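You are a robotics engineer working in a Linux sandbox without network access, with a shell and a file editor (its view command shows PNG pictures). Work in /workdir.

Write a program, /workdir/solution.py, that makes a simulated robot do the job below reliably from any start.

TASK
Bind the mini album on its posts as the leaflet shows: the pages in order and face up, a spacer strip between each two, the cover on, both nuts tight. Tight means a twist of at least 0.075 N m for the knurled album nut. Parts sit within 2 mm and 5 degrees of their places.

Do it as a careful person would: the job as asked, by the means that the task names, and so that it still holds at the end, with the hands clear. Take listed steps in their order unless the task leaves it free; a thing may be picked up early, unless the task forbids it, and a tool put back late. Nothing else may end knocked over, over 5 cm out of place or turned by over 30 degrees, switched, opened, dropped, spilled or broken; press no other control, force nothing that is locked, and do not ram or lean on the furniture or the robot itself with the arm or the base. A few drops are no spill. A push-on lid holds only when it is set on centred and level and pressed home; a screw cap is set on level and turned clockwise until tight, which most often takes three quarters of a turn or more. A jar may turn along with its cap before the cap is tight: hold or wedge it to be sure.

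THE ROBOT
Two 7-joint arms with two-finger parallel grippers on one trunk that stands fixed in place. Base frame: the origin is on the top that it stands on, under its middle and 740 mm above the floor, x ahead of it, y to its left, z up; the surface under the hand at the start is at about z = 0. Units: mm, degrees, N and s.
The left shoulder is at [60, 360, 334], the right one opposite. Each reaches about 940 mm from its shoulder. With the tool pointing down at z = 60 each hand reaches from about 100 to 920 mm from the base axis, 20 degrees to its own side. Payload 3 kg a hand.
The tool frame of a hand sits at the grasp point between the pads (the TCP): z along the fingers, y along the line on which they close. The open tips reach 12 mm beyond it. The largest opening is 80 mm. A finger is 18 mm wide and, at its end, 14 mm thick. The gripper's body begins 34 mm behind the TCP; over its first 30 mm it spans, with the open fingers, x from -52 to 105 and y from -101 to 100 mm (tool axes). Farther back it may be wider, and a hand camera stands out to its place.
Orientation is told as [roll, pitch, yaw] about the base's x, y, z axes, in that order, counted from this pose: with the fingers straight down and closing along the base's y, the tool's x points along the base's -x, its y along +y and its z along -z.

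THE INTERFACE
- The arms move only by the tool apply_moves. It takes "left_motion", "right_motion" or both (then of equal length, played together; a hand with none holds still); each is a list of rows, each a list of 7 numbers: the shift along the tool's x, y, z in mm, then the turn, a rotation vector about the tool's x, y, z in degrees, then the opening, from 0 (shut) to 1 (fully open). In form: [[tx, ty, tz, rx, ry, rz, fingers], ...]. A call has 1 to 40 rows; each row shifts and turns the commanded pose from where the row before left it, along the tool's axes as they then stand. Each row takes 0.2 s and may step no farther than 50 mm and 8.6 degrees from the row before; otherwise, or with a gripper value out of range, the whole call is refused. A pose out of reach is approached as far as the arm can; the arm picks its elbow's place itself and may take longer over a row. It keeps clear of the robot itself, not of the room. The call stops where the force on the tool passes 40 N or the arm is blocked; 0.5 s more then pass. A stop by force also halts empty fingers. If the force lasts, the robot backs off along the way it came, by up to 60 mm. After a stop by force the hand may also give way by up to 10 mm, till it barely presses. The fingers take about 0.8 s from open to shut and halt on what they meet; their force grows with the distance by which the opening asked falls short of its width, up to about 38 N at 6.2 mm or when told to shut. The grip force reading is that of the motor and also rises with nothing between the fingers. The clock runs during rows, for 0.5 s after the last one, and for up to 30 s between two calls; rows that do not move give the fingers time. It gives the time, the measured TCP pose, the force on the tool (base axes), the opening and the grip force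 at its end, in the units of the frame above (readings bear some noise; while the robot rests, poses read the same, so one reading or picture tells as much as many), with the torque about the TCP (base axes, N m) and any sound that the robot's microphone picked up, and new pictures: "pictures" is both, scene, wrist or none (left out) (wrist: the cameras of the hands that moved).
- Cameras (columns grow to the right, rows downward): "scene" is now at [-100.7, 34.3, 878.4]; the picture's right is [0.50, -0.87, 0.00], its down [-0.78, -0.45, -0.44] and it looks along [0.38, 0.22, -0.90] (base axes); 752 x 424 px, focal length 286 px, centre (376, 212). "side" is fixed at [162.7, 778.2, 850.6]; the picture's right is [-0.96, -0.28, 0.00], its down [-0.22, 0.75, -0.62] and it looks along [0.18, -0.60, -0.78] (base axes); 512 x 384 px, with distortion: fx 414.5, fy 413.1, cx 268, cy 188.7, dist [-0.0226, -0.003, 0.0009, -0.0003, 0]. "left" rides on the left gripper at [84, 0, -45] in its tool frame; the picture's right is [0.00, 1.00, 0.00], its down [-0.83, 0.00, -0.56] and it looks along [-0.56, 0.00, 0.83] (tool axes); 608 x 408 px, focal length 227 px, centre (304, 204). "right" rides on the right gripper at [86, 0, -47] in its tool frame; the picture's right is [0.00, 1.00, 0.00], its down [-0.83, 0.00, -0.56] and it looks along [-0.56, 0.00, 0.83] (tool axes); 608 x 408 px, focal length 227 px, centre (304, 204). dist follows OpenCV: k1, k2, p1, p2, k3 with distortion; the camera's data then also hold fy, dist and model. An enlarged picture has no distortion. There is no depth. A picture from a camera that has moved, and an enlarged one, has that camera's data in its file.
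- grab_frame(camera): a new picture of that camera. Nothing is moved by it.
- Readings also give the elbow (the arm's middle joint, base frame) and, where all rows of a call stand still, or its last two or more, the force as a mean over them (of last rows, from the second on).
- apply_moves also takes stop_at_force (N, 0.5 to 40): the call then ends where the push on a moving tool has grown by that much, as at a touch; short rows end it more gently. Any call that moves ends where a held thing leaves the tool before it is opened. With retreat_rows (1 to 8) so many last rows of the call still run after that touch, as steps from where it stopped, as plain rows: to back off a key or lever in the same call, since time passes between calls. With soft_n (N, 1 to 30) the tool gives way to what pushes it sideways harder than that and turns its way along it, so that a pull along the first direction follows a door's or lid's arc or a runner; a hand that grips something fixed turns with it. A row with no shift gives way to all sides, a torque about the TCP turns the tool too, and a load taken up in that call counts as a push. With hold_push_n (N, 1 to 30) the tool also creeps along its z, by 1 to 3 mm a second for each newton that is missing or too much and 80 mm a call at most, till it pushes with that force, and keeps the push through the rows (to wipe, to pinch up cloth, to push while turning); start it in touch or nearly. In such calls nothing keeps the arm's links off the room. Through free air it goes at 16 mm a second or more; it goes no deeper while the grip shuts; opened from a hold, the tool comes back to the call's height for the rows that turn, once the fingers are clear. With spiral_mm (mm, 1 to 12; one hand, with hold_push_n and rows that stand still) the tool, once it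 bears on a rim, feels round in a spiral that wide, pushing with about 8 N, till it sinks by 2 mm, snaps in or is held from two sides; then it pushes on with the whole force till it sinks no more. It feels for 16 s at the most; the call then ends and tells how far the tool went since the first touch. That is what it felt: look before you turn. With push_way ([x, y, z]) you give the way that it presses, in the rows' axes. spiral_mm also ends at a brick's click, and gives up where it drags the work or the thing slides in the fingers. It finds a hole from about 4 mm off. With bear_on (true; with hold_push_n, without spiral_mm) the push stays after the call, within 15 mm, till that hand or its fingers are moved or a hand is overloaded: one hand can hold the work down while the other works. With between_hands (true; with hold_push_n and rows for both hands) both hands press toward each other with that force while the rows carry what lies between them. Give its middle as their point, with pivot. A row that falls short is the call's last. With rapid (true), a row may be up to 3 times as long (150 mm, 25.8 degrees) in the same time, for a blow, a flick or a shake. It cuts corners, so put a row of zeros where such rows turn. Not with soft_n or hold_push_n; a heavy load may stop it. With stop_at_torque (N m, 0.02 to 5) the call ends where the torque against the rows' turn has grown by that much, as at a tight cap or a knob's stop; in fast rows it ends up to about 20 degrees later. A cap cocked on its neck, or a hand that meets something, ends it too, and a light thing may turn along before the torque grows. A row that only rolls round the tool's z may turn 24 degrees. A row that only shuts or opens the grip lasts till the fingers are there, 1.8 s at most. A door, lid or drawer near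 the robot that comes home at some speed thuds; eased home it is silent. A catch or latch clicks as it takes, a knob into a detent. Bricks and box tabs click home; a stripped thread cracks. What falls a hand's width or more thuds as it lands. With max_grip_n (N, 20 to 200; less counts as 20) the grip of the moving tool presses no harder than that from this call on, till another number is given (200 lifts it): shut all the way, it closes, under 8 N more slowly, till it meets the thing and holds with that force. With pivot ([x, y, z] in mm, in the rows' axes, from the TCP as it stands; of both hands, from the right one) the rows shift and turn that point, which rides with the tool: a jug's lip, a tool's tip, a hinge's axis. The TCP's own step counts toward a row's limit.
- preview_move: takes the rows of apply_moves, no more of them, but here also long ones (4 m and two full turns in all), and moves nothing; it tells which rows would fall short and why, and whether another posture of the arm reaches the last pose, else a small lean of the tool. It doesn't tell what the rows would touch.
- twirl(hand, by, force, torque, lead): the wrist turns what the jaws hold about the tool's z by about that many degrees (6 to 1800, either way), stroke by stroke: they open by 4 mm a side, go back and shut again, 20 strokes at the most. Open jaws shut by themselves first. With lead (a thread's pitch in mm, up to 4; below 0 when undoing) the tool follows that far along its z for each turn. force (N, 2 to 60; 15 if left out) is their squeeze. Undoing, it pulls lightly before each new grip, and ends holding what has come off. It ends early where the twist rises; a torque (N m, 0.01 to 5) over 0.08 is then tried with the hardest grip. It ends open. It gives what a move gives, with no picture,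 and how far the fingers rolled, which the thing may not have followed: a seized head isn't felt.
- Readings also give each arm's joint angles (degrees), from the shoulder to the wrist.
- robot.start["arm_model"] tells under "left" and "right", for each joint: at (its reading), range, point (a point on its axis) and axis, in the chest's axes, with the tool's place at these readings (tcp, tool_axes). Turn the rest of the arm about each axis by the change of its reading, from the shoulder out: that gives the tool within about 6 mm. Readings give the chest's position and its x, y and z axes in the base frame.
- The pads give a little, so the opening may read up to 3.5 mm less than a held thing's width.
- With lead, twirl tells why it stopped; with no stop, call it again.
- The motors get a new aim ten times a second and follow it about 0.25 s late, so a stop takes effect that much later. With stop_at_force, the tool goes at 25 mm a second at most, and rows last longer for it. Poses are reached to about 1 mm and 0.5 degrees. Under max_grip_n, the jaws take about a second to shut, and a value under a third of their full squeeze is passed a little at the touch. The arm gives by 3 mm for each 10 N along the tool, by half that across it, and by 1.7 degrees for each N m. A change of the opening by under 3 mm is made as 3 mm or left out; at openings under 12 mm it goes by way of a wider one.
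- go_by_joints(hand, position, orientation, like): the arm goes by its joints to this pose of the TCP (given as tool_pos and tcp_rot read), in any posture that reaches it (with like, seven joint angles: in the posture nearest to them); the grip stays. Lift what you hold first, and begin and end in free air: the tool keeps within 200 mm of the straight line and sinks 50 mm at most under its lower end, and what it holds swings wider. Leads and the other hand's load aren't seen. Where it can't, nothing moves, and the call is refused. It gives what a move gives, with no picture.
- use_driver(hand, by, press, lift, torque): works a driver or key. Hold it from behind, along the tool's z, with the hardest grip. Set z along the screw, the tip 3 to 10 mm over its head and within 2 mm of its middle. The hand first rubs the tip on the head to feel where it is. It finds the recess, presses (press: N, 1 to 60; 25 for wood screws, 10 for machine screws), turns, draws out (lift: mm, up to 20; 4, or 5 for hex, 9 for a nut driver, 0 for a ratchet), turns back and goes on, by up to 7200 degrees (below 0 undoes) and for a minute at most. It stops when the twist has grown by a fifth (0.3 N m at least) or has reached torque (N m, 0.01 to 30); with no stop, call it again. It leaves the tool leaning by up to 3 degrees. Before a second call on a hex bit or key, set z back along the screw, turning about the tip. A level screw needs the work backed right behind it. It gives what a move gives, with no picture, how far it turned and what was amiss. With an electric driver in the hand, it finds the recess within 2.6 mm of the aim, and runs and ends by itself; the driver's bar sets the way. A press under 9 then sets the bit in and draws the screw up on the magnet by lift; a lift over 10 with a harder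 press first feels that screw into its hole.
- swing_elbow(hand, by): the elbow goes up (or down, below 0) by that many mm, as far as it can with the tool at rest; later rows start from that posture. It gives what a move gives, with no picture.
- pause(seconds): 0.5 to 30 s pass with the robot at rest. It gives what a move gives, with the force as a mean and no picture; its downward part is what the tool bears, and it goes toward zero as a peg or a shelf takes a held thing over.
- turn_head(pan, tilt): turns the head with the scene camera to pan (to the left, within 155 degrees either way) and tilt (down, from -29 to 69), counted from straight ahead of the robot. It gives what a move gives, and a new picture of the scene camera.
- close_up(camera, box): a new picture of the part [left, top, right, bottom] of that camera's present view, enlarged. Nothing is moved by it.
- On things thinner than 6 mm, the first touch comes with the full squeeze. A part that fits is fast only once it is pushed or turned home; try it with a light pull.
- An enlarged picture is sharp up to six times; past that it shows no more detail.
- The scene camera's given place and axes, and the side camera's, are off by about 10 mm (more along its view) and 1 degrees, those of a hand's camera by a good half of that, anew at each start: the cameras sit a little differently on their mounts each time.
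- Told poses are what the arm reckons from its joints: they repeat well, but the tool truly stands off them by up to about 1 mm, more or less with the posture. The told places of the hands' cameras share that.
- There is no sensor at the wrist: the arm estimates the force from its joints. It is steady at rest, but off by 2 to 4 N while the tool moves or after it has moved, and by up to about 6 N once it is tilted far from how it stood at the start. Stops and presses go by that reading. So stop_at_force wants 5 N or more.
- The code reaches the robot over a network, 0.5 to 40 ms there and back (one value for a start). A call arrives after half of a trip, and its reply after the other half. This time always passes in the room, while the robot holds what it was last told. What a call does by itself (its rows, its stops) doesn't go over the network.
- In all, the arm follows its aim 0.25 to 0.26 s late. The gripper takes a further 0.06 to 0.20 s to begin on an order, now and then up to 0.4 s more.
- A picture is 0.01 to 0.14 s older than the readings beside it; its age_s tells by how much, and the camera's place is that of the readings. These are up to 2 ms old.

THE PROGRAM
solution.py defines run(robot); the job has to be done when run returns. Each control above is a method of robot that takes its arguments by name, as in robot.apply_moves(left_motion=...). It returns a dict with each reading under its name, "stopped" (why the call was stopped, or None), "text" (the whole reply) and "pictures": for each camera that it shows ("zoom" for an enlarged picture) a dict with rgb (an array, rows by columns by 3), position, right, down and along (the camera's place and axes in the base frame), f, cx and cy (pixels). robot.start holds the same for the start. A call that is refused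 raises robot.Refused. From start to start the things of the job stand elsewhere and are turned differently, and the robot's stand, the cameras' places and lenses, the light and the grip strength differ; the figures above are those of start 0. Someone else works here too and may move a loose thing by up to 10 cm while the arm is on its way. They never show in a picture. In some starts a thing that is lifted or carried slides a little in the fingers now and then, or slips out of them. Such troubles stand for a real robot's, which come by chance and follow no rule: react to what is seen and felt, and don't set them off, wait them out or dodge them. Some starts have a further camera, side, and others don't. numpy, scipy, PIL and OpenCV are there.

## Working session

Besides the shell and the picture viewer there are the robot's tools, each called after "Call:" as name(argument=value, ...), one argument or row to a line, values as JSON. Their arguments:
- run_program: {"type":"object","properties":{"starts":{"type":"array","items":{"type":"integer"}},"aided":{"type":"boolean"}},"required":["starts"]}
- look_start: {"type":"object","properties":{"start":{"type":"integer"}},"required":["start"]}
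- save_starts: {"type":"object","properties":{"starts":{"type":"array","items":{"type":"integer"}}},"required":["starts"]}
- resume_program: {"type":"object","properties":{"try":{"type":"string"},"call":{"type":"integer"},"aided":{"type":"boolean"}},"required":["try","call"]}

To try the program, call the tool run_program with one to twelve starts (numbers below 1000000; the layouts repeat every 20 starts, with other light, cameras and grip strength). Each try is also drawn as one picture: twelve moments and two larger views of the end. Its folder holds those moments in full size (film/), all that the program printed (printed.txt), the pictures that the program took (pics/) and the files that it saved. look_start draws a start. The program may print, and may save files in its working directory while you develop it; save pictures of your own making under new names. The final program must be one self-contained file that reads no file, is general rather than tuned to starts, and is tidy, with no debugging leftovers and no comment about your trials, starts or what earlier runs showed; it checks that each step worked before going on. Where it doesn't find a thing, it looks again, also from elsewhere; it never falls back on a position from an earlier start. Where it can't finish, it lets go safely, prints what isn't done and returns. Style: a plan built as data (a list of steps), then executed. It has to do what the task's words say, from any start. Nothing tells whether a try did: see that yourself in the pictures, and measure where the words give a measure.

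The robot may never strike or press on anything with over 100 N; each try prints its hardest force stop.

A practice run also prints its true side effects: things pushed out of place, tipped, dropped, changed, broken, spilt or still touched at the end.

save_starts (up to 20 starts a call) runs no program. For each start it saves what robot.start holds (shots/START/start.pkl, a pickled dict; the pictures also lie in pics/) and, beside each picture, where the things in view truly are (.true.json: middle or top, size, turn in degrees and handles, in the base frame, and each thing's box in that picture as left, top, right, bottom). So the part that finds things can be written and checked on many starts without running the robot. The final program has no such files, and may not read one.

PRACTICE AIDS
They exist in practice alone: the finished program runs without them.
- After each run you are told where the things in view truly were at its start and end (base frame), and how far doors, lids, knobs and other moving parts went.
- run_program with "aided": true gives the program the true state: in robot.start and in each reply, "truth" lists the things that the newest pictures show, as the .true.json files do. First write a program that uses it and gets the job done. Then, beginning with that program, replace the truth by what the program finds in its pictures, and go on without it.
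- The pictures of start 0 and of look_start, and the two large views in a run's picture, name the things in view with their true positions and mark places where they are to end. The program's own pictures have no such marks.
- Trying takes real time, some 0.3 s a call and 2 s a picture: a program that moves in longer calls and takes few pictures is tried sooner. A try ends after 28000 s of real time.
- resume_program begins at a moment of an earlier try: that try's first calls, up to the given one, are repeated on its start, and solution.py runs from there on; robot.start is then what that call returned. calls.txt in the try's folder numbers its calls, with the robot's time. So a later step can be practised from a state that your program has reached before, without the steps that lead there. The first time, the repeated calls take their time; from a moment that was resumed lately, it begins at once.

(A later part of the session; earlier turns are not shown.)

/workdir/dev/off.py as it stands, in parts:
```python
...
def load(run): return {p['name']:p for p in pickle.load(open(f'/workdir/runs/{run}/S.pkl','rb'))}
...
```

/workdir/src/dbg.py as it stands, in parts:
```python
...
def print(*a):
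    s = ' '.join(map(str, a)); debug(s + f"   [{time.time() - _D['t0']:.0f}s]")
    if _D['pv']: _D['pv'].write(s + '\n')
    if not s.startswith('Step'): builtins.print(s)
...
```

```bash
cd /workdir; ls runs | tail -14; cat dev/lg; for d in runs/018*; do echo == $d; grep -E "twirl|nut s|short|refused|Trying|LOST" $d/log.txt 2>/dev/null | cut -c1-260; done | head -150
```

```text
017_start37
017_start39
017_start6
017_start8
018_start22
018_start23
018_start25
018_start33
018_start34
018_start35
018_start38
018_start57
018_start59
018_start79
#!/bin/bash
# lg run [from-regex] [n]
grep -v "    view\|    drawn\|^  t \|  gap \|leaflet " runs/$1/log.txt | sed 's/stopped in row \([0-9]*\) ([a-z ]*): the force on the tool changed.*/force row \1/' | cut -c1-200 | awk -v p="${2:-.}" '$0~p{f=1} f' | head -${3:-60}
== runs/018_start22
  held nut s 0.87 change [-0.08 -0.35  0.1  -0.2   0.35  0.  ] at [297.0 131.2 74.2] h0.0 t0.3  TRUE [298.0, 131.0, 68.0] y-90.0 t0 z[62.0, 74.0]
  held nut s 0.86 change [ 0.02 -0.33 -0.32 -0.07 -0.05  0.01] at [296.8 131.7 70.4] h0.0 t0.7  TRUE [298.0, 132.0, 64.0] y-90.0 t1 z[58.0, 70.0]
  twirl [297.4 131.2 67.9] h89.5 t0.2 w 29.0 ', tilt: [10.4, 63.4]\nfingers rolled: 360.0\nstrokes: 4' T [0.09, 0.15, 0.02]
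  nut s 0.87 0.2 -40.9 40.0 tilt 0.1 expected 41.2 stack 35.0  TRUE [298.0, 131.0, 57.0] y-76.0 t0 z[51.0, 63.0]
  twirl [297.2 131.0 65.7] h89.4 t0.2 w 29.0 ', tilt: [10.4, 63.4]\nfingers rolled: 720.0\nstrokes: 6' T [-0.02, 0.15, -0.06]
  nut s 0.85 -0.1 -41.1 38.4 tilt 0.2 expected 38.4 stack 35.0  TRUE [298.0, 130.0, 56.0] y-75.0 t0 z[50.0, 62.0]
  twirl [296.9 131.0 64.0] h89.6 t0.6 w 29.0 ', tilt: [10.4, 63.4]\nfingers rolled: 720.0\nstrokes: 6' T [0.23, 0.15, 0.04]
  nut s 0.84 -0.1 -40.8 36.8 tilt 0.2 expected 36.8 stack 35.0  TRUE [298.0, 131.0, 54.0] y-75.0 t0 z[48.0, 60.0]
  twirl [297.0 130.8 62.4] h78.4 t0.3 w 29.0 ', tilt: [10.4, 63.4]\nfingers rolled: 344.0\nstrokes: 5\nstopped: the twist at the wrist rose to the torque asked for' T [-0.06, 0.15, -0.02]
  nut s 0.84 -0.4 -41.1 35.9 tilt 0.2 expected 36.1 stack 35.0  TRUE [298.0, 130.0, 53.0] y-84.0 t0 z[47.0, 59.0]
  held nut s 0.81 change [-0.31 -0.22 -0.17  0.09  0.07 -0.02] at [297.6 210.8 75.0] h-44.5 t0.4  TRUE [299.0, 210.0, 69.0] y31.0 t0 z[62.0, 75.0]
  held nut s 0.77 change [ 0.36  0.2  -0.15 -0.04  0.01 -0.01] at [298.3 212.0 71.4] h-44.4 t0.4  TRUE [299.0, 212.0, 65.0] y32.0 t0 z[59.0, 71.0]
  twirl [297.1 211.6 67.0] h89.9 t0.3 w 29.2 ', tilt: [10.4, 63.4]\nfingers rolled: 360.0\nstrokes: 4' T [0.0, 0.06, -0.03]
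  nut s 0.82 -0.3 38.9 40.0 tilt 0.2 expected 41.2 stack 35.0  TRUE [298.0, 210.0, 57.0] y38.0 t0 z[51.0, 63.0]
  twirl [297.2 210.9 65.6] h89.4 t0.4 w 29.0 ', tilt: [10.4, 63.4]\nfingers rolled: 720.0\nstrokes: 6' T [0.14, 0.18, 0.04]
  nut s 0.84 -0.1 39.2 38.3 tilt 0.1 expected 38.4 stack 35.0  TRUE [298.0, 211.0, 56.0] y44.0 t0 z[50.0, 62.0]
  twirl [297.6 210.7 63.7] h89.5 t0.9 w 29.0 ', tilt: [10.4, 63.4]\nfingers rolled: 720.0\nstrokes: 6' T [0.08, 0.14, -0.06]
  nut s 0.83 0.0 38.7 36.9 tilt 0.2 expected 36.7 stack 35.0  TRUE [299.0, 210.0, 54.0] y44.0 t0 z[48.0, 60.0]
  twirl [297.6 210.7 62.7] h137.3 t0.6 w 29.0 ', tilt: [10.4, 63.4]\nfingers rolled: 359.0\nstrokes: 5\nstopped: the twist at the wrist rose to the torque asked for' T [0.07, 0.08, -0.01]
  nut s 0.83 0.6 39.0 36.0 tilt 0.3 expected 36.1 stack 35.0  TRUE [299.0, 210.0, 53.0] y35.0 t0 z[47.0, 59.0]
  twirl [297.5 131.4 62.4] h76.7 t0.0 w 29.2 ', tilt: [10.4, 63.4]\nfingers rolled: 2.0\nstrokes: 2\nstopped: the twist at the wrist rose to the torque asked for' T [0.12, 0.05, 0.16]
  nut s 0.85 -0.0 -41.0 35.9 tilt 0.2 expected 35.0 stack 35.0  TRUE [298.0, 130.0, 53.0] y-84.0 t0 z[47.0, 59.0]
== runs/018_start23
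  held nut s 0.88 change [ 0.62 -0.12  0.18 -0.09  0.12 -0.01] at [301.3 130.3 74.9] h0.4 t0.5  TRUE [300.0, 131.0, 68.0] y-90.0 t1 z[62.0, 75.0]
  held nut s 0.88 change [-0.26  0.13 -0.12 -0.   -0.02 -0.01] at [300.1 131.1 70.5] h0.4 t0.2  TRUE [299.0, 132.0, 64.0] y-90.0 t0 z[58.0, 70.0]
  twirl [299.2 130.1 68.0] h89.3 t0.3 w 29.2 ', tilt: [6.9, 63.8]\nfingers rolled: 360.0\nstrokes: 4' T [0.23, -0.07, 0.15]
  nut s 0.89 -0.5 -41.3 40.3 tilt 0.2 expected 41.2 stack 35.0  TRUE [299.0, 130.0, 57.0] y-90.0 t0 z[51.0, 63.0]
  twirl [298.7 130.8 66.5] h90.0 t0.6 w 29.2 ', tilt: [6.9, 63.8]\nfingers rolled: 720.0\nstrokes: 6' T [0.23, -0.19, 0.27]
  nut s 0.85 -0.9 -41.4 38.9 tilt 0.2 expected 38.7 stack 35.0  TRUE [298.0, 130.0, 56.0] y-89.0 t0 z[50.0, 62.0]
  twirl [299.8 130.5 65.0] h89.7 t0.2 w 29.2 ', tilt: [6.9, 63.8]\nfingers rolled: 720.0\nstrokes: 6' T [0.03, 0.04, 0.18]
  nut s 0.81 0.2 -41.0 37.0 tilt 0.1 expected 37.3 stack 35.0  TRUE [299.0, 131.0, 54.0] y-87.0 t0 z[48.0, 60.0]
  twirl [300.0 130.7 64.1] h132.4 t0.3 w 30.0 ', tilt: [6.9, 63.8]\nfingers rolled: 370.0\nstrokes: 5\nstopped: the twist at the wrist rose to the torque asked for' T [0.13, -0.34, 0.23]
  nut s 0.86 0.2 -40.6 36.0 tilt 0.2 expected 36.1 stack 35.0  TRUE [299.0, 131.0, 53.0] y-90.0 t0 z[47.0, 59.0]
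  held nut s 0.87 change [ 0.54 -0.17 -0.05 -0.18 -0.   -0.01] at [301.1 210.1 74.3] h-0.1 t0.2  TRUE [300.0, 211.0, 68.0] y-79.0 t0 z[62.0, 74.0]
  held nut s 0.79 change [-0.12  0.08 -0.02  0.03  0.04  0.21] at [300.4 211.6 70.9] h0.6 t0.3  TRUE [299.0, 212.0, 64.0] y-78.0 t0 z[58.0, 70.0]
  twirl [299.5 211.3 67.6] h90.2 t0.1 w 28.9 ', tilt: [6.9, 63.8]\nfingers rolled: 360.0\nstrokes: 4' T [0.41, -0.29, 0.14]
  nut s 0.83 -0.6 39.4 40.2 tilt 0.1 expected 41.2 stack 35.0  TRUE [299.0, 211.0, 57.0] y-76.0 t0 z[51.0, 63.0]
  twirl [300.2 210.7 65.5] h89.6 t0.6 w 28.9 ', tilt: [6.9, 63.8]\nfingers rolled: 720.0\nstrokes: 6' T [0.35, -0.32, 0.3]
  nut s 0.88 -0.2 39.3 38.4 tilt 0.2 expected 38.6 stack 35.0  TRUE [299.0, 211.0, 56.0] y-76.0 t0 z[50.0, 62.0]
  twirl [299.5 210.2 65.0] h89.4 t0.2 w 28.9 ', tilt: [6.9, 63.8]\nfingers rolled: 720.0\nstrokes: 6' T [-0.05, -0.3, 0.27]
  nut s 0.89 -0.3 38.7 37.0 tilt 0.2 expected 36.8 stack 35.0  TRUE [299.0, 210.0, 54.0] y-75.0 t0 z[48.0, 60.0]
  twirl [299.0 210.3 63.1] h143.8 t0.3 w 28.9 ', tilt: [6.9, 63.8]\nfingers rolled: 359.0\nstrokes: 5\nstopped: the twist at the wrist rose to the torque asked for' T [0.07, -0.22, 0.21]
  nut s 0.89 -0.0 38.4 36.0 tilt 0.2 expected 36.2 stack 35.0  TRUE [299.0, 210.0, 53.0] y-79.0 t0 z[47.0, 59.0]
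  twirl [300.2 131.2 62.0] h70.3 t0.4 w 30.0 ', tilt: [6.9, 63.8]\nfingers rolled: 18.0\nstrokes: 2\nstopped: the twist at the wrist rose to the torque asked for' T [-0.07, -0.55, 0.13]
  nut s 0.88 -0.3 -41.3 36.2 tilt 0.1 expected 35.0 stack 35.0  TRUE [299.0, 130.0, 53.0] y-90.0 t0 z[47.0, 59.0]
== runs/018_start25
  held nut s 0.87 change [-0.38 -0.14 -0.27 -0.24 -0.    0.  ] at [298.4 131.2 73.0] h0.4 t0.5  TRUE [299.0, 131.0, 67.0] y14.0 t0 z[61.0, 73.0]
  held nut s 0.85 change [-0.11  0.32  0.1   0.09  0.01  0.34] at [299.4 131.6 69.9] h0.2 t0.3  TRUE [300.0, 132.0, 64.0] y14.0 t0 z[58.0, 70.0]
  twirl [298.7 131.0 67.1] h89.5 t0.3 w 29.0 ', tilt: [15.5, 63.2]\nfingers rolled: 360.0\nstrokes: 4' T [-0.18, -0.09, 0.08]
  nut s 0.87 -0.6 -40.8 40.4 tilt 0.1 expected 41.2 stack 35.0  TRUE [298.0, 131.0, 57.0] y14.0 t0 z[51.0, 63.0]
  twirl [298.7 130.2 64.9] h89.3 t0.5 w 29.0 ', tilt: [15.5, 63.2]\nfingers rolled: 720.0\nstrokes: 6' T [0.03, -0.02, 0.13]
  nut s 0.84 -0.7 -41.3 38.8 tilt 0.1 expected 38.8 stack 35.0  TRUE [299.0, 130.0, 56.0] y14.0 t0 z[50.0, 62.0]
  twirl [299.3 130.1 63.7] h89.4 t0.3 w 29.0 ', tilt: [15.5, 63.2]\nfingers rolled: 720.0\nstrokes: 6' T [0.03, -0.09, 0.15]
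  nut s 0.86 -0.2 -41.2 36.9 tilt 0.1 expected 37.2 stack 35.0  TRUE [299.0, 130.0, 54.0] y14.0 t0 z[48.0, 60.0]
  twirl [298.4 130.9 63.6] h86.3 t0.5 w 29.0 ', tilt: [15.5, 63.2]\nfingers rolled: 344.0\nstrokes: 5\nstopped: the twist at the wrist rose to the torque asked for' T [-0.11, -0.15, 0.02]
  nut s 0.85 -0.8 -40.8 36.3 tilt 0.2 expected 36.1 stack 35.0  TRUE [299.0, 131.0, 53.0] y14.0 t0 z[47.0, 59.0]
  held nut s 0.84 change [-0.36 -0.13  0.29  0.04 -0.4  -0.15] at [298.8 211.1 73.3] h-0.2 t0.5  TRUE [299.0, 211.0, 67.0] y-90.0 t0 z[61.0, 73.0]
  held nut s 0.84 change [-0.32 -0.06 -0.28 -0.07  0.04 -0.02] at [298.5 212.0 69.1] h-0.2 t0.6  TRUE [299.0, 212.0, 63.0] y-90.0 t1 z[57.0, 70.0]
  twirl [299.2 211.4 67.6] h90.1 t0.5 w 29.0 ', tilt: [15.5, 63.2]\nfingers rolled: 360.0\nstrokes: 4' T [-0.12, -0.07, 0.1]
  nut s 0.81 0.0 38.9 40.5 tilt 0.1 expected 41.2 stack 35.0  TRUE [299.0, 210.0, 57.0] y-98.0 t0 z[51.0, 63.0]
  twirl [299.1 210.1 65.6] h89.2 t0.3 w 29.0 ', tilt: [15.5, 63.2]\nfingers rolled: 720.0\nstrokes: 6' T [0.05, -0.06, 0.06]
  nut s 0.83 -0.2 39.0 38.9 tilt 0.1 expected 38.9 stack 35.0  TRUE [299.0, 211.0, 55.0] y-103.0 t0 z[49.0, 61.0]
  twirl [298.4 210.5 64.0] h89.6 t0.9 w 29.0 ', tilt: [15.5, 63.2]\nfingers rolled: 720.0\nstrokes: 6' T [-0.01, -0.2, 0.14]
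  nut s 0.86 -0.7 39.6 37.1 tilt 0.1 expected 37.3 stack 35.0  TRUE [298.0, 211.0, 54.0] y-104.0 t0 z[48.0, 60.0]
  twirl [298.5 211.6 63.0] h94.4 t0.0 w 29.0 ', tilt: [15.5, 63.2]\nfingers rolled: 334.0\nstrokes: 5\nstopped: the twist at the wrist rose to the torque asked for' T [-0.03, -0.34, 0.12]
  nut s 0.86 -0.8 38.9 36.5 tilt 0.1 expected 36.3 stack 35.0  TRUE [298.0, 210.0, 53.0] y-97.0 t0 z[47.0, 59.0]
  twirl [298.7 211.1 62.7] h67.4 t0.1 w 29.0 ', tilt: [15.5, 63.2]\nfingers rolled: 16.0\nstrokes: 2\nstopped: the twist at the wrist rose to the torque asked for' T [0.14, 0.04, 0.16]
  nut s 0.88 -1.1 39.3 36.3 tilt 0.1 expected 36.5 stack 35.0  TRUE [298.0, 211.0, 53.0] y-96.0 t0 z[47.0, 59.0]
  twirl [298.8 131.8 61.3] h83.5 t0.3 w 29.0 ', tilt: [15.5, 63.2]\nfingers rolled: 2.0\nstrokes: 2\nstopped: the twist at the wrist rose to the torque asked for' T [0.1, 0.0, 0.18]
  nut s 0.86 -0.6 -40.8 36.0 tilt 0.2 expected 35.0 stack 35.0  TRUE [298.0, 131.0, 53.0] y14.0 t0 z[47.0, 59.0]
== runs/018_start33
  Trying again: the spacer has moved   [444s]
  Trying again: the yellow has moved   [654s]
  held nut s 0.87 change [-0.54 -0.52 -0.31 -0.07 -0.27 -0.  ] at [297.8 131.0 74.6] h-0.1 t0.5  TRUE [298.0, 131.0, 69.0] y-169.0 t1 z[62.0, 75.0]
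  held nut s 0.85 change [ 0.12  0.39 -0.11 -0.02 -0.01 -0.01] at [298.8 131.9 70.7] h-0.1 t0.5  TRUE [299.0, 131.0, 64.0] y-169.0 t1 z[58.0, 71.0]
  twirl [299.1 130.3 67.8] h89.8 t0.5 w 29.0 ', tilt: [29.8, 57.4]\nfingers rolled: 360.0\nstrokes: 4' T [-0.01, -0.14, -0.08]
  nut s 0.82 -0.2 -40.3 40.1 tilt 0.0 expected 41.2 stack 35.0  TRUE [299.0, 130.0, 57.0] y-166.0 t0 z[51.0, 63.0]
  twirl [298.4 129.3 65.5] h89.7 t0.4 w 29.0 ', tilt: [29.8, 57.4]\nfingers rolled: 720.0\nstrokes: 6' T [0.18, -0.08, 0.03]
  nut s 0.86 -0.9 -41.1 38.5 tilt 0.1 expected 38.5 stack 35.0  TRUE [298.0, 130.0, 56.0] y-167.0 t0 z[50.0, 62.0]
  twirl [298.8 129.1 64.0] h89.2 t0.4 w 29.0 ', tilt: [29.8, 57.4]\nfingers rolled: 720.0\nstrokes: 6' T [0.06, -0.04, -0.05]
  nut s 0.86 -0.2 -40.5 36.7 tilt 0.0 expected 36.9 stack 35.0  TRUE [299.0, 130.0, 54.0] y-167.0 t0 z[48.0, 60.0]
  twirl [298.9 130.1 63.5] h83.8 t0.5 w 29.0 ', tilt: [29.8, 57.4]\nfingers rolled: 344.0\nstrokes: 5\nstopped: the twist at the wrist rose to the torque asked for' T [0.21, -0.11, 0.08]
  nut s 0.90 -0.3 -40.2 36.0 tilt 0.1 expected 35.9 stack 35.0  TRUE [299.0, 130.0, 53.0] y-169.0 t0 z[47.0, 59.0]
  held nut s 0.81 change [ 0.41 -1.3   0.23 -0.63  0.7  -0.2 ] at [297.9 210.7 74.3] h-45.4 t0.7  TRUE [298.0, 210.0, 68.0] y-135.0 t1 z[62.0, 74.0]
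  held nut s 0.80 change [ 0.15  0.29 -0.01  0.04 -0.04  0.66] at [298.2 210.7 70.1] h-44.7 t0.7  TRUE [299.0, 210.0, 64.0] y-135.0 t1 z[58.0, 70.0]
  twirl [298.2 209.7 67.4] h89.8 t0.5 w 29.0 ', tilt: [29.8, 57.4]\nfingers rolled: 360.0\nstrokes: 4' T [0.08, -0.11, 0.12]
  nut s 0.81 -0.5 39.0 39.9 tilt 0.0 expected 41.2 stack 35.0  TRUE [298.0, 210.0, 57.0] y-136.0 t0 z[51.0, 63.0]
  twirl [298.9 210.0 66.2] h89.6 t0.9 w 29.0 ', tilt: [29.8, 57.4]\nfingers rolled: 720.0\nstrokes: 6' T [0.29, 0.18, 0.15]
  nut s 0.84 0.2 39.0 38.5 tilt 0.1 expected 38.3 stack 35.0  TRUE [299.0, 210.0, 56.0] y-136.0 t0 z[50.0, 62.0]
  twirl [297.9 209.0 64.2] h89.3 t0.7 w 29.0 ', tilt: [29.8, 57.4]\nfingers rolled: 720.0\nstrokes: 6' T [0.19, 0.1, 0.09]
  nut s 0.86 -0.4 38.8 36.9 tilt 0.0 expected 36.9 stack 35.0  TRUE [298.0, 210.0, 54.0] y-136.0 t0 z[48.0, 60.0]
  twirl [298.8 209.9 63.1] h87.8 t0.2 w 29.0 ', tilt: [29.8, 57.4]\nfingers rolled: 334.0\nstrokes: 5\nstopped: the twist at the wrist rose to the torque asked for' T [-0.01, -0.06, -0.07]
  nut s 0.87 0.4 39.2 36.0 tilt 0.1 expected 36.1 stack 35.0  TRUE [299.0, 210.0, 53.0] y-135.0 t0 z[47.0, 59.0]
  twirl [298.4 130.7 62.8] h82.8 t0.2 w 29.0 ', tilt: [29.8, 57.4]\nfingers rolled: 1.0\nstrokes: 2\nstopped: the twist at the wrist rose to the torque asked for' T [0.1, 0.02, 0.06]
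  nut s 0.88 -0.8 -40.3 35.9 tilt 0.0 expected 35.0 stack 35.0  TRUE [299.0, 130.0, 53.0] y-168.0 t0 z[47.0, 59.0]
== runs/018_start34
  held nut s 0.77 change [ 0.29  0.04  0.14 -0.11  0.02 -0.03] at [298.6 130.0 73.5] h-0.0 t0.3  TRUE [299.0, 130.0, 67.0] y46.0 t0 z[61.0, 73.0]
  held nut s 0.81 change [ 0.    0.1  -0.08  0.09 -0.05 -0.03] at [298.9 130.8 71.0] h0.4 t0.3  TRUE [299.0, 131.0, 65.0] y46.0 t0 z[59.0, 71.0]
  twirl [298.3 130.6 68.8] h89.6 t0.3 w 29.1 ', tilt: [10.5, 63.8]\nfingers rolled: 360.0\nstrokes: 4' T [0.12, -0.17, 0.0]
  nut s 0.84 -0.4 -41.2 39.7 tilt 0.3 expected 41.2 stack 35.0  TRUE [299.0, 130.0, 57.0] y45.0 t0 z[51.0, 63.0]
  twirl [298.9 130.5 65.1] h89.6 t0.4 w 29.1 ', tilt: [10.5, 63.8]\nfingers rolled: 720.0\nstrokes: 6' T [-0.07, -0.2, 0.0]
  nut s 0.87 0.3 -41.1 38.4 tilt 0.3 expected 38.1 stack 35.0  TRUE [299.0, 130.0, 56.0] y44.0 t0 z[50.0, 62.0]
  twirl [298.9 130.2 63.8] h90.0 t0.1 w 29.1 ', tilt: [10.5, 63.8]\nfingers rolled: 720.0\nstrokes: 6' T [-0.02, -0.09, 0.02]
  nut s 0.86 0.2 -41.2 36.7 tilt 0.3 expected 36.8 stack 35.0  TRUE [299.0, 130.0, 54.0] y45.0 t0 z[48.0, 60.0]
  twirl [298.0 130.1 63.8] h89.5 t0.1 w 29.1 ', tilt: [10.5, 63.8]\nfingers rolled: 344.0\nstrokes: 5\nstopped: the twist at the wrist rose to the torque asked for' T [0.12, 0.02, 0.06]
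  nut s 0.87 -0.4 -40.7 35.8 tilt 0.3 expected 36.0 stack 35.0  TRUE [299.0, 130.0, 53.0] y47.0 t0 z[47.0, 59.0]
  held nut s 0.79 change [-0.1   0.16  0.    0.21 -0.28  0.01] at [298.6 211.6 74.2] h-45.0 t0.5  TRUE [299.0, 212.0, 68.0] y-135.0 t0 z[62.0, 74.0]
  held nut s 0.79 change [ 0.18  0.11  0.07 -0.07 -0.01  0.01] at [298.1 210.4 70.1] h-45.0 t0.4  TRUE [298.0, 210.0, 64.0] y-135.0 t0 z[58.0, 70.0]
  twirl [297.9 211.4 67.6] h89.5 t0.2 w 29.1 ', tilt: [10.5, 63.8]\nfingers rolled: 360.0\nstrokes: 4' T [0.1, -0.04, 0.04]
  nut s 0.88 -0.9 39.7 39.9 tilt 0.4 expected 41.2 stack 35.0  TRUE [298.0, 211.0, 57.0] y-135.0 t0 z[51.0, 63.0]
  twirl [298.7 209.8 66.1] h89.1 t0.4 w 29.1 ', tilt: [10.5, 63.8]\nfingers rolled: 720.0\nstrokes: 6' T [-0.1, -0.03, 0.06]
  nut s 0.86 0.0 39.0 38.3 tilt 0.3 expected 38.3 stack 35.0  TRUE [299.0, 210.0, 56.0] y-136.0 t0 z[50.0, 62.0]
  twirl [298.8 209.9 63.7] h89.6 t0.4 w 29.1 ', tilt: [10.5, 63.8]\nfingers rolled: 720.0\nstrokes: 6' T [-0.19, -0.11, 0.02]
  nut s 0.87 0.1 38.8 36.6 tilt 0.3 expected 36.7 stack 35.0  TRUE [299.0, 210.0, 54.0] y-136.0 t0 z[48.0, 60.0]
  twirl [298.5 210.3 63.6] h88.2 t0.1 w 29.1 ', tilt: [10.5, 63.8]\nfingers rolled: 334.0\nstrokes: 5\nstopped: the twist at the wrist rose to the torque asked for' T [0.0, -0.04, 0.03]
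  nut s 0.88 -0.2 39.5 35.9 tilt 0.3 expected 35.9 stack 35.0  TRUE [299.0, 210.0, 53.0] y-135.0 t0 z[47.0, 59.0]
  twirl [298.4 129.8 62.3] h86.2 t0.1 w 29.1 ', tilt: [10.5, 63.8]\nfingers rolled: 2.0\nstrokes: 2\nstopped: the twist at the wrist rose to the torque asked for' T [-0.1, -0.08, 0.03]
  nut s 0.84 -0.1 -40.8 35.9 tilt 0.3 expected 35.0 stack 35.0  TRUE [299.0, 130.0, 53.0] y47.0 t0 z[47.0, 59.0]
== runs/018_start35
  held nut s 0.81 change [ 0.8   0.42 -0.28  0.11 -0.29 -0.07] at [299.3 130.1 73.6] h-0.6 t0.1  TRUE [299.0, 130.0, 67.0] y177.0 t0 z[61.0, 73.0]
  held nut s 0.80 change [ 0.11 -0.5   0.14  0.    0.03 -0.01] at [298.9 130.3 70.5] h-0.6 t0.1  TRUE [298.0, 131.0, 64.0] y177.0 t0 z[58.0, 70.0]
  twirl [298.0 130.0 67.3] h89.6 t0.2 w 29.2 ', tilt: [9.3, 62.4]\nfingers rolled: 360.0\nstrokes: 4' T [0.19, -0.18, -0.06]
  nut s 0.80 0.4 -41.0 40.2 tilt 0.4 expected 41.2 stack 35.0  TRUE [298.0, 130.0, 57.0] y176.0 t0 z[51.0, 63.0]
  twirl [298.9 129.2 66.5] h89.3 t0.3 w 29.4 ', tilt: [9.3, 62.4]\nfingers rolled: 720.0\nstrokes: 6' T [0.31, 0.16, 0.07]
  nut s 0.84 1.1 -41.4 38.7 tilt 0.4 expected 38.6 stack 35.0  TRUE [299.0, 130.0, 56.0] y177.0 t0 z[50.0, 62.0]
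  twirl [298.7 129.8 64.5] h89.2 t0.6 w 29.4 ', tilt: [9.3, 62.4]\nfingers rolled: 720.0\nstrokes: 6' T [0.05, -0.1, 0.12]
  nut s 0.83 1.1 -41.7 37.1 tilt 0.4 expected 37.1 stack 35.0  TRUE [299.0, 130.0, 54.0] y177.0 t0 z[48.0, 60.0]
  twirl [298.2 129.7 63.7] h68.8 t0.8 w 29.2 ', tilt: [9.3, 62.4]\nfingers rolled: 344.0\nstrokes: 5\nstopped: the twist at the wrist rose to the torque asked for' T [0.06, 0.02, 0.0]
  nut s 0.88 0.6 -40.8 36.3 tilt 0.3 expected 36.3 stack 35.0  TRUE [298.0, 130.0, 53.0] y177.0 t0 z[47.0, 59.0]
  held nut s 0.84 change [ 0.79  0.18 -0.2   0.   -0.02 -0.26] at [299.6 211.4 75.1] h-0.4 t0.4  TRUE [299.0, 212.0, 69.0] y-98.0 t0 z[63.0, 75.0]
  held nut s 0.82 change [-0.23 -0.26 -0.2  -0.06  0.04 -0.04] at [299.0 210.6 70.2] h-0.4 t0.6  TRUE [298.0, 211.0, 64.0] y-98.0 t0 z[58.0, 70.0]
  twirl [297.8 209.4 66.7] h89.3 t0.4 w 29.2 ', tilt: [9.3, 62.4]\nfingers rolled: 360.0\nstrokes: 4' T [-0.03, 0.23, 0.14]
  nut s 0.83 0.1 39.2 40.1 tilt 0.3 expected 41.2 stack 35.0  TRUE [298.0, 210.0, 57.0] y-102.0 t0 z[51.0, 63.0]
  twirl [298.5 209.4 65.6] h89.2 t0.6 w 29.0 ', tilt: [9.3, 62.4]\nfingers rolled: 720.0\nstrokes: 6' T [0.2, -0.04, 0.03]
  nut s 0.86 0.7 38.6 38.5 tilt 0.3 expected 38.5 stack 35.0  TRUE [299.0, 210.0, 55.0] y-104.0 t0 z[49.0, 62.0]
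  twirl [298.1 209.6 63.2] h89.7 t0.2 w 29.0 ', tilt: [9.3, 62.4]\nfingers rolled: 720.0\nstrokes: 6' T [0.12, 0.07, 0.03]
  nut s 0.85 0.2 38.6 36.9 tilt 0.3 expected 36.9 stack 35.0  TRUE [298.0, 210.0, 54.0] y-105.0 t0 z[48.0, 60.0]
  twirl [298.6 210.3 62.7] h94.0 t0.1 w 29.0 ', tilt: [9.3, 62.4]\nfingers rolled: 334.0\nstrokes: 5\nstopped: the twist at the wrist rose to the torque asked for' T [0.12, 0.14, -0.1]
  nut s 0.85 0.7 39.0 35.9 tilt 0.2 expected 36.2 stack 35.0  TRUE [299.0, 210.0, 53.0] y-99.0 t0 z[47.0, 59.0]
  twirl [298.7 130.2 62.2] h68.2 t0.1 w 30.1 ', tilt: [9.3, 62.4]\nfingers rolled: 18.0\nstrokes: 2\nstopped: the twist at the wrist rose to the torque asked for' T [0.06, 0.09, -0.05]
  nut s 0.87 0.7 -41.2 36.2 tilt 0.3 expected 35.0 stack 35.0  TRUE [299.0, 130.0, 53.0] y177.0 t0 z[47.0, 59.0]
== runs/018_start38
  held nut s 0.90 change [-0.26  0.11 -0.15 -0.13 -0.26 -0.  ] at [249.1 180.1 74.2] h0.4 t0.7  TRUE [249.0, 181.0, 68.0] y-90.0 t0 z[62.0, 74.0]
  held nut s 0.89 change [ 0.25 -0.06  0.25  0.04  0.06 -0.  ] at [249.3 180.7 70.5] h0.1 t0.4  TRUE [249.0, 181.0, 64.0] y-90.0 t0 z[58.0, 70.0]
  twirl [249.3 180.1 67.6] h89.8 t0.1 w 29.3 ', tilt: [24.9, 64.3]\nfingers rolled: 360.0\nstrokes: 4' T [0.28, 0.02, 0.02]
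  nut s 0.90 -0.0 -41.0 39.7 tilt 0.3 expected 41.2 stack 35.0  TRUE [249.0, 180.0, 57.0] y-90.0 t0 z[51.0, 63.0]
  twirl [248.3 179.6 65.9] h89.5 t0.7 w 29.5 ', tilt: [24.9, 64.3]\nfingers rolled: 720.0\nstrokes: 6' T [0.37, 0.09, 0.11]
  nut s 0.94 -0.3 -41.0 38.2 tilt 0.3 expected 38.1 stack 35.0  TRUE [248.0, 180.0, 56.0] y-90.0 t0 z[50.0, 62.0]
  twirl [249.0 179.6 64.9] h89.4 t0.4 w 29.3 ', tilt: [24.9, 64.3]\nfingers rolled: 720.0\nstrokes: 6' T [0.32, 0.06, 0.03]
```

```bash
cd /workdir; grep -B9 -A8 "Trying again" runs/018_start33/log.txt | grep -v "^  t " | cut -c1-200; ls runs/018_start33 | grep -v "^d[0-9]\|^ck"; grep -lE "short|refused" runs/018*/log.txt; grep -hE "short|refused" runs/018*/log.txt | cut -c1-220 | head -20
```

```text
    by joints right [329.8 -620.3 299.7] h-44.9 t0.1 [-44.3, -28.6, 0.3, 152.3, 0.2, 56.2, 0.8] None
  choice ('left', False, (0, 0, 90)) [-44.1, -28.4, 0.2, 152.1, 0.1, 56.6, 1.1]
    view 52 left [331.6 467.2 86.2] h0.1 t1.2 f415
  look spacer [336.1 464.5 18.8] h-90.1 t1.0  TRUE [335.0, 465.0, 16.0] y0.0 t0 z[14.0, 18.0]
  choice ('left', False, (0, 0, 90)) [-71.9, -8.0, 61.4, 173.7, 31.7, 11.3, -41.9]
    view 53 left [336.1 465.1 43.8] h-0.4 t0.9 f392
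  close spacer [336.4 464.6 17.8] h-90.0 t0.7 s 0.24  TRUE [335.0, 465.0, 16.0] y0.0 t0 z[14.0, 18.0]
    drawn d017
  Trying again: the spacer has moved   [444s]
    by joints left [409.9 -109.9 280.1] h-45.2 t0.2 [54.7, 9.5, -1.5, 114.2, 0.3, 56.5, 7.9] None
    by joints left [329.5 620.2 299.7] h45.1 t0.2 [-43.9, -28.5, 0.0, 152.1, -0.1, 56.5, 1.2] None
  choice ('left', False, (0, 0, 90)) [-43.9, -28.5, 0.0, 152.1, -0.1, 56.5, 1.2]
    view 54 left [337.6 464.3 86.0] h-0.0 t1.1 f414
  look spacer [335.6 465.2 19.1] h-90.0 t0.7  TRUE [335.0, 465.0, 16.0] y0.0 t0 z[14.0, 18.0]
  choice ('left', False, (0, 0, 90)) [-9.0, -4.6, -14.3, 173.6, -11.0, 11.4, -12.5]
    view 55 left [335.1 465.9 44.1] h0.0 t0.3 f396
  close spacer [335.9 465.1 18.0] h-90.1 t0.2 s 0.90  TRUE [335.0, 465.0, 16.0] y0.0 t0 z[14.0, 18.0]
--
Step 13: put on page 4   [648s]
  choice ('right', True, (0, 0, 90)) [56.7, 29.0, 6.2, 116.8, -5.5, 34.7, -23.7]
    view 82 right [255.7 -18.3 88.1] h90.3 t1.1 f390
  look yellow [254.8 -18.7 17.4] h0.3 t0.1  TRUE [255.0, -20.0, 18.0] y-90.0 t0 z[14.0, 21.0]
  choice ('right', True, (0, 0, 90)) [50.5, 6.2, 8.9, 157.7, -2.3, 15.0, -28.7]
    view 83 right [254.7 -18.5 44.7] h90.4 t0.4 f364
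  close yellow [254.5 -18.7 17.5] h0.7 t2.3 s 0.49  TRUE [255.0, -20.0, 18.0] y-90.0 t0 z[14.0, 21.0]
    drawn d032
  Trying again: the yellow has moved   [654s]
  choice ('right', True, (0, 0, 90)) [50.0, 6.5, 9.4, 157.0, -3.9, 16.9, -27.2]
    view 84 right [254.8 -18.8 86.7] h90.3 t0.3 f395
  look yellow [254.7 -19.3 17.5] h0.4 t0.1  TRUE [255.0, -20.0, 18.0] y-90.0 t0 z[14.0, 21.0]
  choice ('right', True, (0, 0, 90)) [50.0, 6.5, 9.4, 157.0, -3.9, 16.9, -27.2]
    view 85 right [254.7 -18.7 45.1] h90.3 t0.4 f364
  close yellow [254.5 -19.2 17.5] h0.5 t0.5 s 0.95  TRUE [255.0, -20.0, 18.0] y-90.0 t0 z[14.0, 21.0]
    drawn d033
  grip overlap 4.4 width 52.8 hand [254.0 -19.2 25.2] h90.6 t0.4
calls.txt
film
film.png
log.txt
pics
printed.txt
pv.txt
solution.py
views.pkl
```

View /workdir/runs/018_start33/film.png

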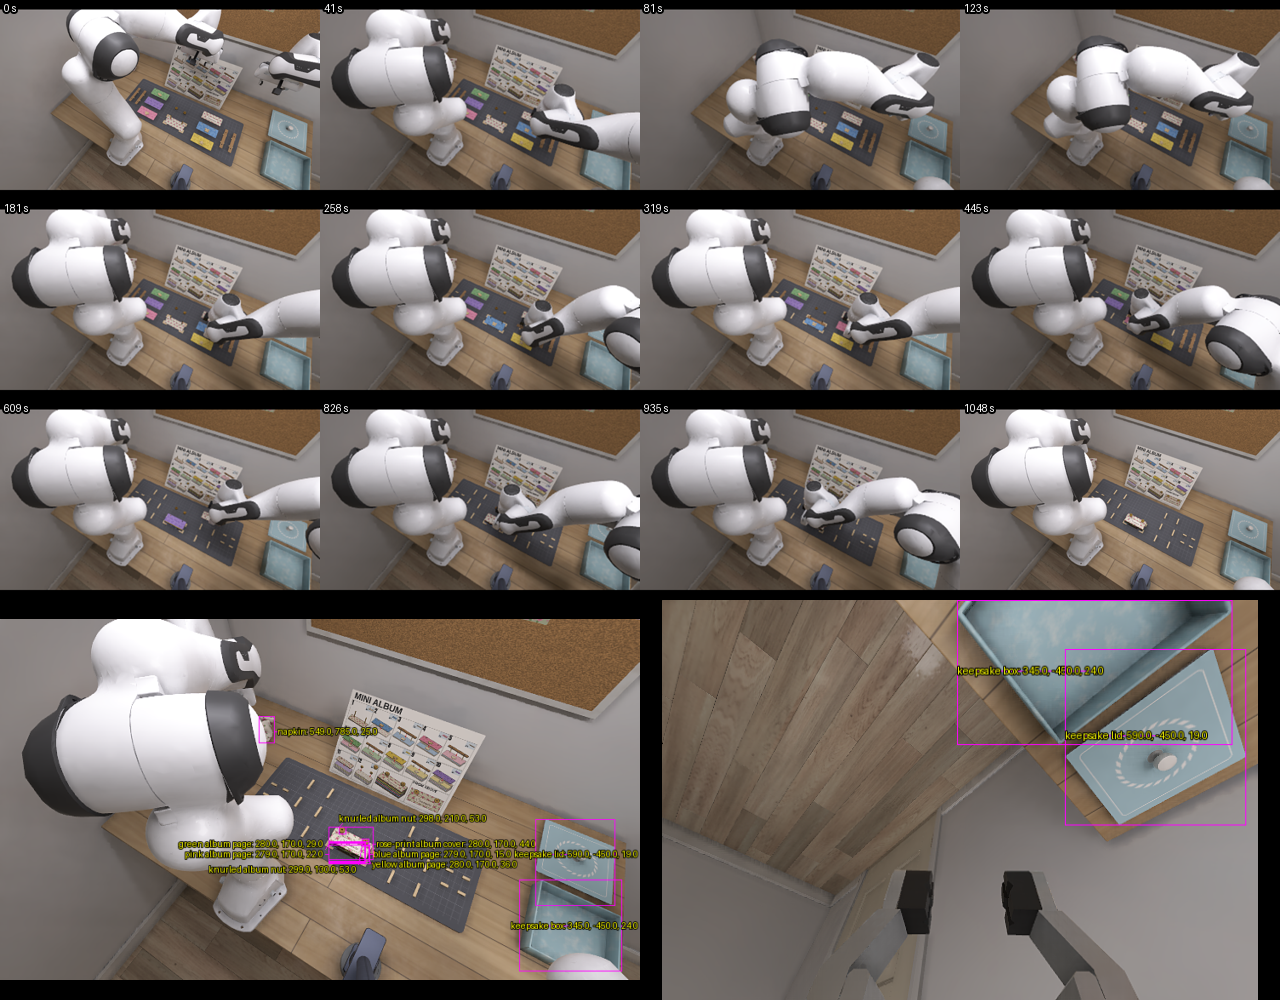

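```bash
cd /workdir/runs/018_start33; python3 -c "
import cv2,numpy as np,glob
fs=[glob.glob(f'd{n:03d}_*.jpg')[0] for n in (17,18,32,33)]
print(fs)
cv2.imwrite('/workdir/dev/a.png',np.vstack([cv2.imread(f) for f in fs]))"
```

```text
['d017_pick_spacer.jpg', 'd018_pick_spacer.jpg', 'd032_pick_yellow.jpg', 'd033_pick_yellow.jpg']
```

View /workdir/dev/a.png

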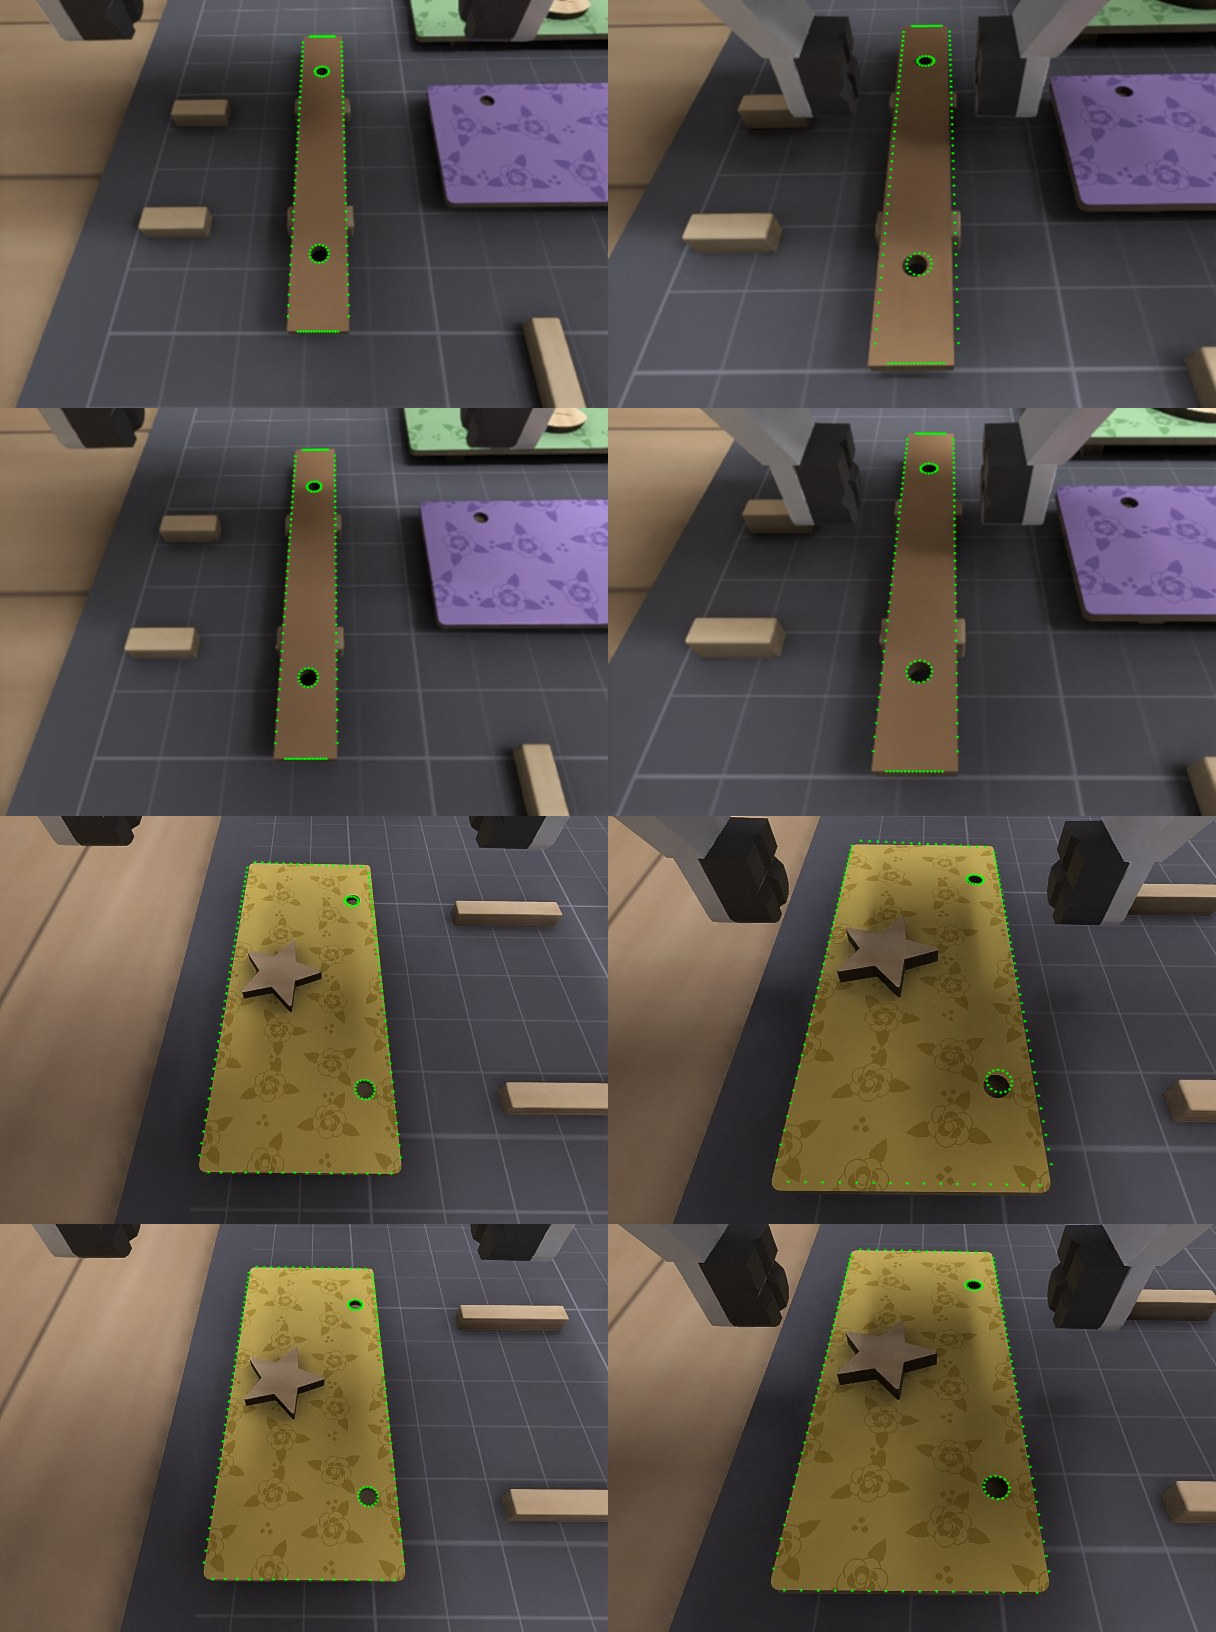

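```bash
cd /workdir; python3 - <<'E'
import pickle,glob,numpy as np
for d in sorted(glob.glob('runs/018*')):
    vs=[]
    with open(d+'/views.pkl','rb') as f:
        while True:
            try: vs.append(pickle.load(f))
            except EOFError: break
    ages=[v.get('age_s') for v in vs]
    print(d,len(vs),[k for k in vs[0]] if d.endswith('22') else '', np.round(np.percentile([a for a in ages if a is not None],[0,50,100]),3) if ages[0] is not None else None)
    if d.endswith('33'):
        for n in (52,53,54,55,82,83,84,85): print(n,vs[n].get('age_s'))
E
for d in runs/018*; do echo $d $(grep -h "  close " $d/log.txt | grep -v nut | sed 's/.* s \([0-9.]*\).*/\1/' | sort | head -5); done; grep -n "" runs/018_start33/calls.txt | sed -n 1,30p | cut -c1-160
```

```text
runs/018_start22 132 ['position', 'right', 'down', 'along', 'f', 'cx', 'cy', 'age_s', 'rgb', 'pose', 'width', 'mount', 'side', 'truth', 'n'] [0.012 0.032 0.047]
runs/018_start23 142  [0.02  0.036 0.054]
runs/018_start25 132  [0.018 0.032 0.05 ]
runs/018_start33 134  [0.095 0.112 0.128]
52 0.106
53 0.122
54 0.096
55 0.12
82 0.119
83 0.122
84 0.116
85 0.123
runs/018_start34 137  [0.013 0.029 0.046]
runs/018_start35 134  [0.019 0.04  0.055]
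runs/018_start38 138  [0.068 0.085 0.102]
runs/018_start57 139  [0.014 0.029 0.047]
runs/018_start59 128  [0.014 0.03  0.048]
runs/018_start79 127  [0.013 0.035 0.051]
runs/018_start22 0.78 0.85 0.87 0.88 0.90
runs/018_start23 0.82 0.83 0.96 0.97 0.97
runs/018_start25 0.97 0.98 0.98 0.99 0.99
runs/018_start33 0.24 0.49 0.71 0.76 0.78
runs/018_start34 0.92 0.93 0.93 0.94 0.94
runs/018_start35 0.71 0.92 0.92 0.93 0.93
runs/018_start38 0.68 0.81 0.90 0.95 0.96
runs/018_start57 0.88 0.88 0.89 0.90 0.90
runs/018_start59 0.80 0.89 0.95 0.97 0.97
runs/018_start79 0.97 0.98 0.98 0.98 0.99
1:1 1.6 s apply_moves
2:2 3.3 s apply_moves
3:3 5.8 s go_by_joints
4:4 5.8 s preview_move
5:5 8.6 s apply_moves
6:6 8.6 s grab_frame
7:7 16.8 s preview_move
8:8 19.6 s apply_moves
9:9 19.6 s grab_frame
10:10 19.9 s preview_move
11:11 23.6 s apply_moves
12:12 23.7 s close_up
13:13 24.9 s preview_move
14:14 26.6 s apply_moves
15:15 26.6 s close_up
16:16 27.4 s preview_move
17:17 29.2 s apply_moves
18:18 29.2 s close_up
19:19 30.2 s preview_move
20:20 31.8 s apply_moves
21:21 31.8 s close_up
22:22 32.5 s preview_move
23:23 34.1 s apply_moves
24:24 34.1 s close_up
25:25 35.2 s preview_move
26:26 37.6 s apply_moves
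27:27 37.6 s preview_move
28:28 39.8 s apply_moves
29:29 39.8 s close_up
30:30 40.9 s preview_move
```

```bash
cd /workdir; python3 - <<'E'
import pickle,glob,numpy as np
for d in sorted(glob.glob('runs/018*')):
    vs=[]
    with open(d+'/views.pkl','rb') as f:
        while True:
            try: vs.append(pickle.load(f))
            except EOFError: break
    for side in ('right','left'):
        loc=np.array([(np.array(v['position'])-v['pose'][:3,3])@v['pose'][:3,:3] for v in vs if v['side']==side])
        e=np.linalg.norm(loc-np.median(loc,0),axis=1)
        print(d,side,np.round(np.percentile(e,[50,90,99,100]),2), [ (v['n']) for v,x in zip([v for v in vs if v['side']==side],e) if x>0.6][:12])
E
```

```text
runs/018_start22 right [0.26 0.5  0.74 0.76] [6, 10, 28, 29, 33, 91]
runs/018_start22 left [0.68 1.68 2.13 2.22] [12, 16, 17, 38, 39, 40, 41, 50, 51, 70, 71]
runs/018_start23 right [0.27 0.68 0.91 0.98] [0, 1, 8, 9, 10, 80, 81, 100, 101, 112, 113, 114]
runs/018_start23 left [0.7  2.25 2.85 2.88] [14, 16, 17, 19, 20, 21, 23, 24, 25, 36, 37, 39]
runs/018_start25 right [0.23 0.44 0.89 1.05] [0, 8, 9, 10, 28, 29, 48, 49]
runs/018_start25 left [0.38 2.18 2.75 2.82] [16, 17, 64, 65, 84, 85]
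runs/018_start33 right [0.27 0.53 1.03 1.17] [0, 6, 8, 9, 10, 75, 92, 93, 126]
runs/018_start33 left [0.71 1.58 2.32 2.44] [13, 14, 15, 16, 17, 28, 29, 52, 53, 54, 55]
runs/018_start34 right [0.27 0.62 1.13 1.15] [0, 1, 8, 9, 10, 22, 33, 34, 64, 95, 96, 129]
runs/018_start34 left [0.46 2.02 2.67 2.77] [16, 17, 46, 55, 56, 75, 76]
runs/018_start35 right [0.26 0.56 1.06 1.29] [0, 1, 8, 9, 10, 22, 33, 34, 88, 93, 94]
runs/018_start35 left [0.71 2.07 2.73 2.86] [12, 14, 16, 17, 41, 42, 43, 44, 53, 54, 73, 74]
runs/018_start38 right [0.27 0.53 1.03 1.05] [0, 8, 9, 10, 39, 53, 54, 73, 74, 82, 136]
runs/018_start38 left [0.36 2.04 2.74 2.92] [12, 16, 17, 18, 29, 30, 89, 90]
runs/018_start57 right [0.3  0.54 1.13 1.27] [0, 1, 8, 9, 10, 53, 54, 73, 74, 130, 131]
runs/018_start57 left [0.49 2.46 3.1  3.31] [16, 17, 18, 29, 30, 41, 43, 44, 89, 90]
runs/018_start59 right [0.25 0.66 1.13 1.16] [0, 1, 8, 9, 10, 29, 50, 51, 61, 87, 88, 119]
runs/018_start59 left [1.59 1.97 2.04 2.04] [11, 12, 13, 14, 15, 16, 17, 18, 30, 31, 32, 33]
runs/018_start79 right [0.26 0.46 0.65 0.77] [10, 119]
runs/018_start79 left [1.17 1.34 1.38 1.39] [11, 12, 13, 14, 15, 16, 17, 18, 30, 31, 32, 33]
```

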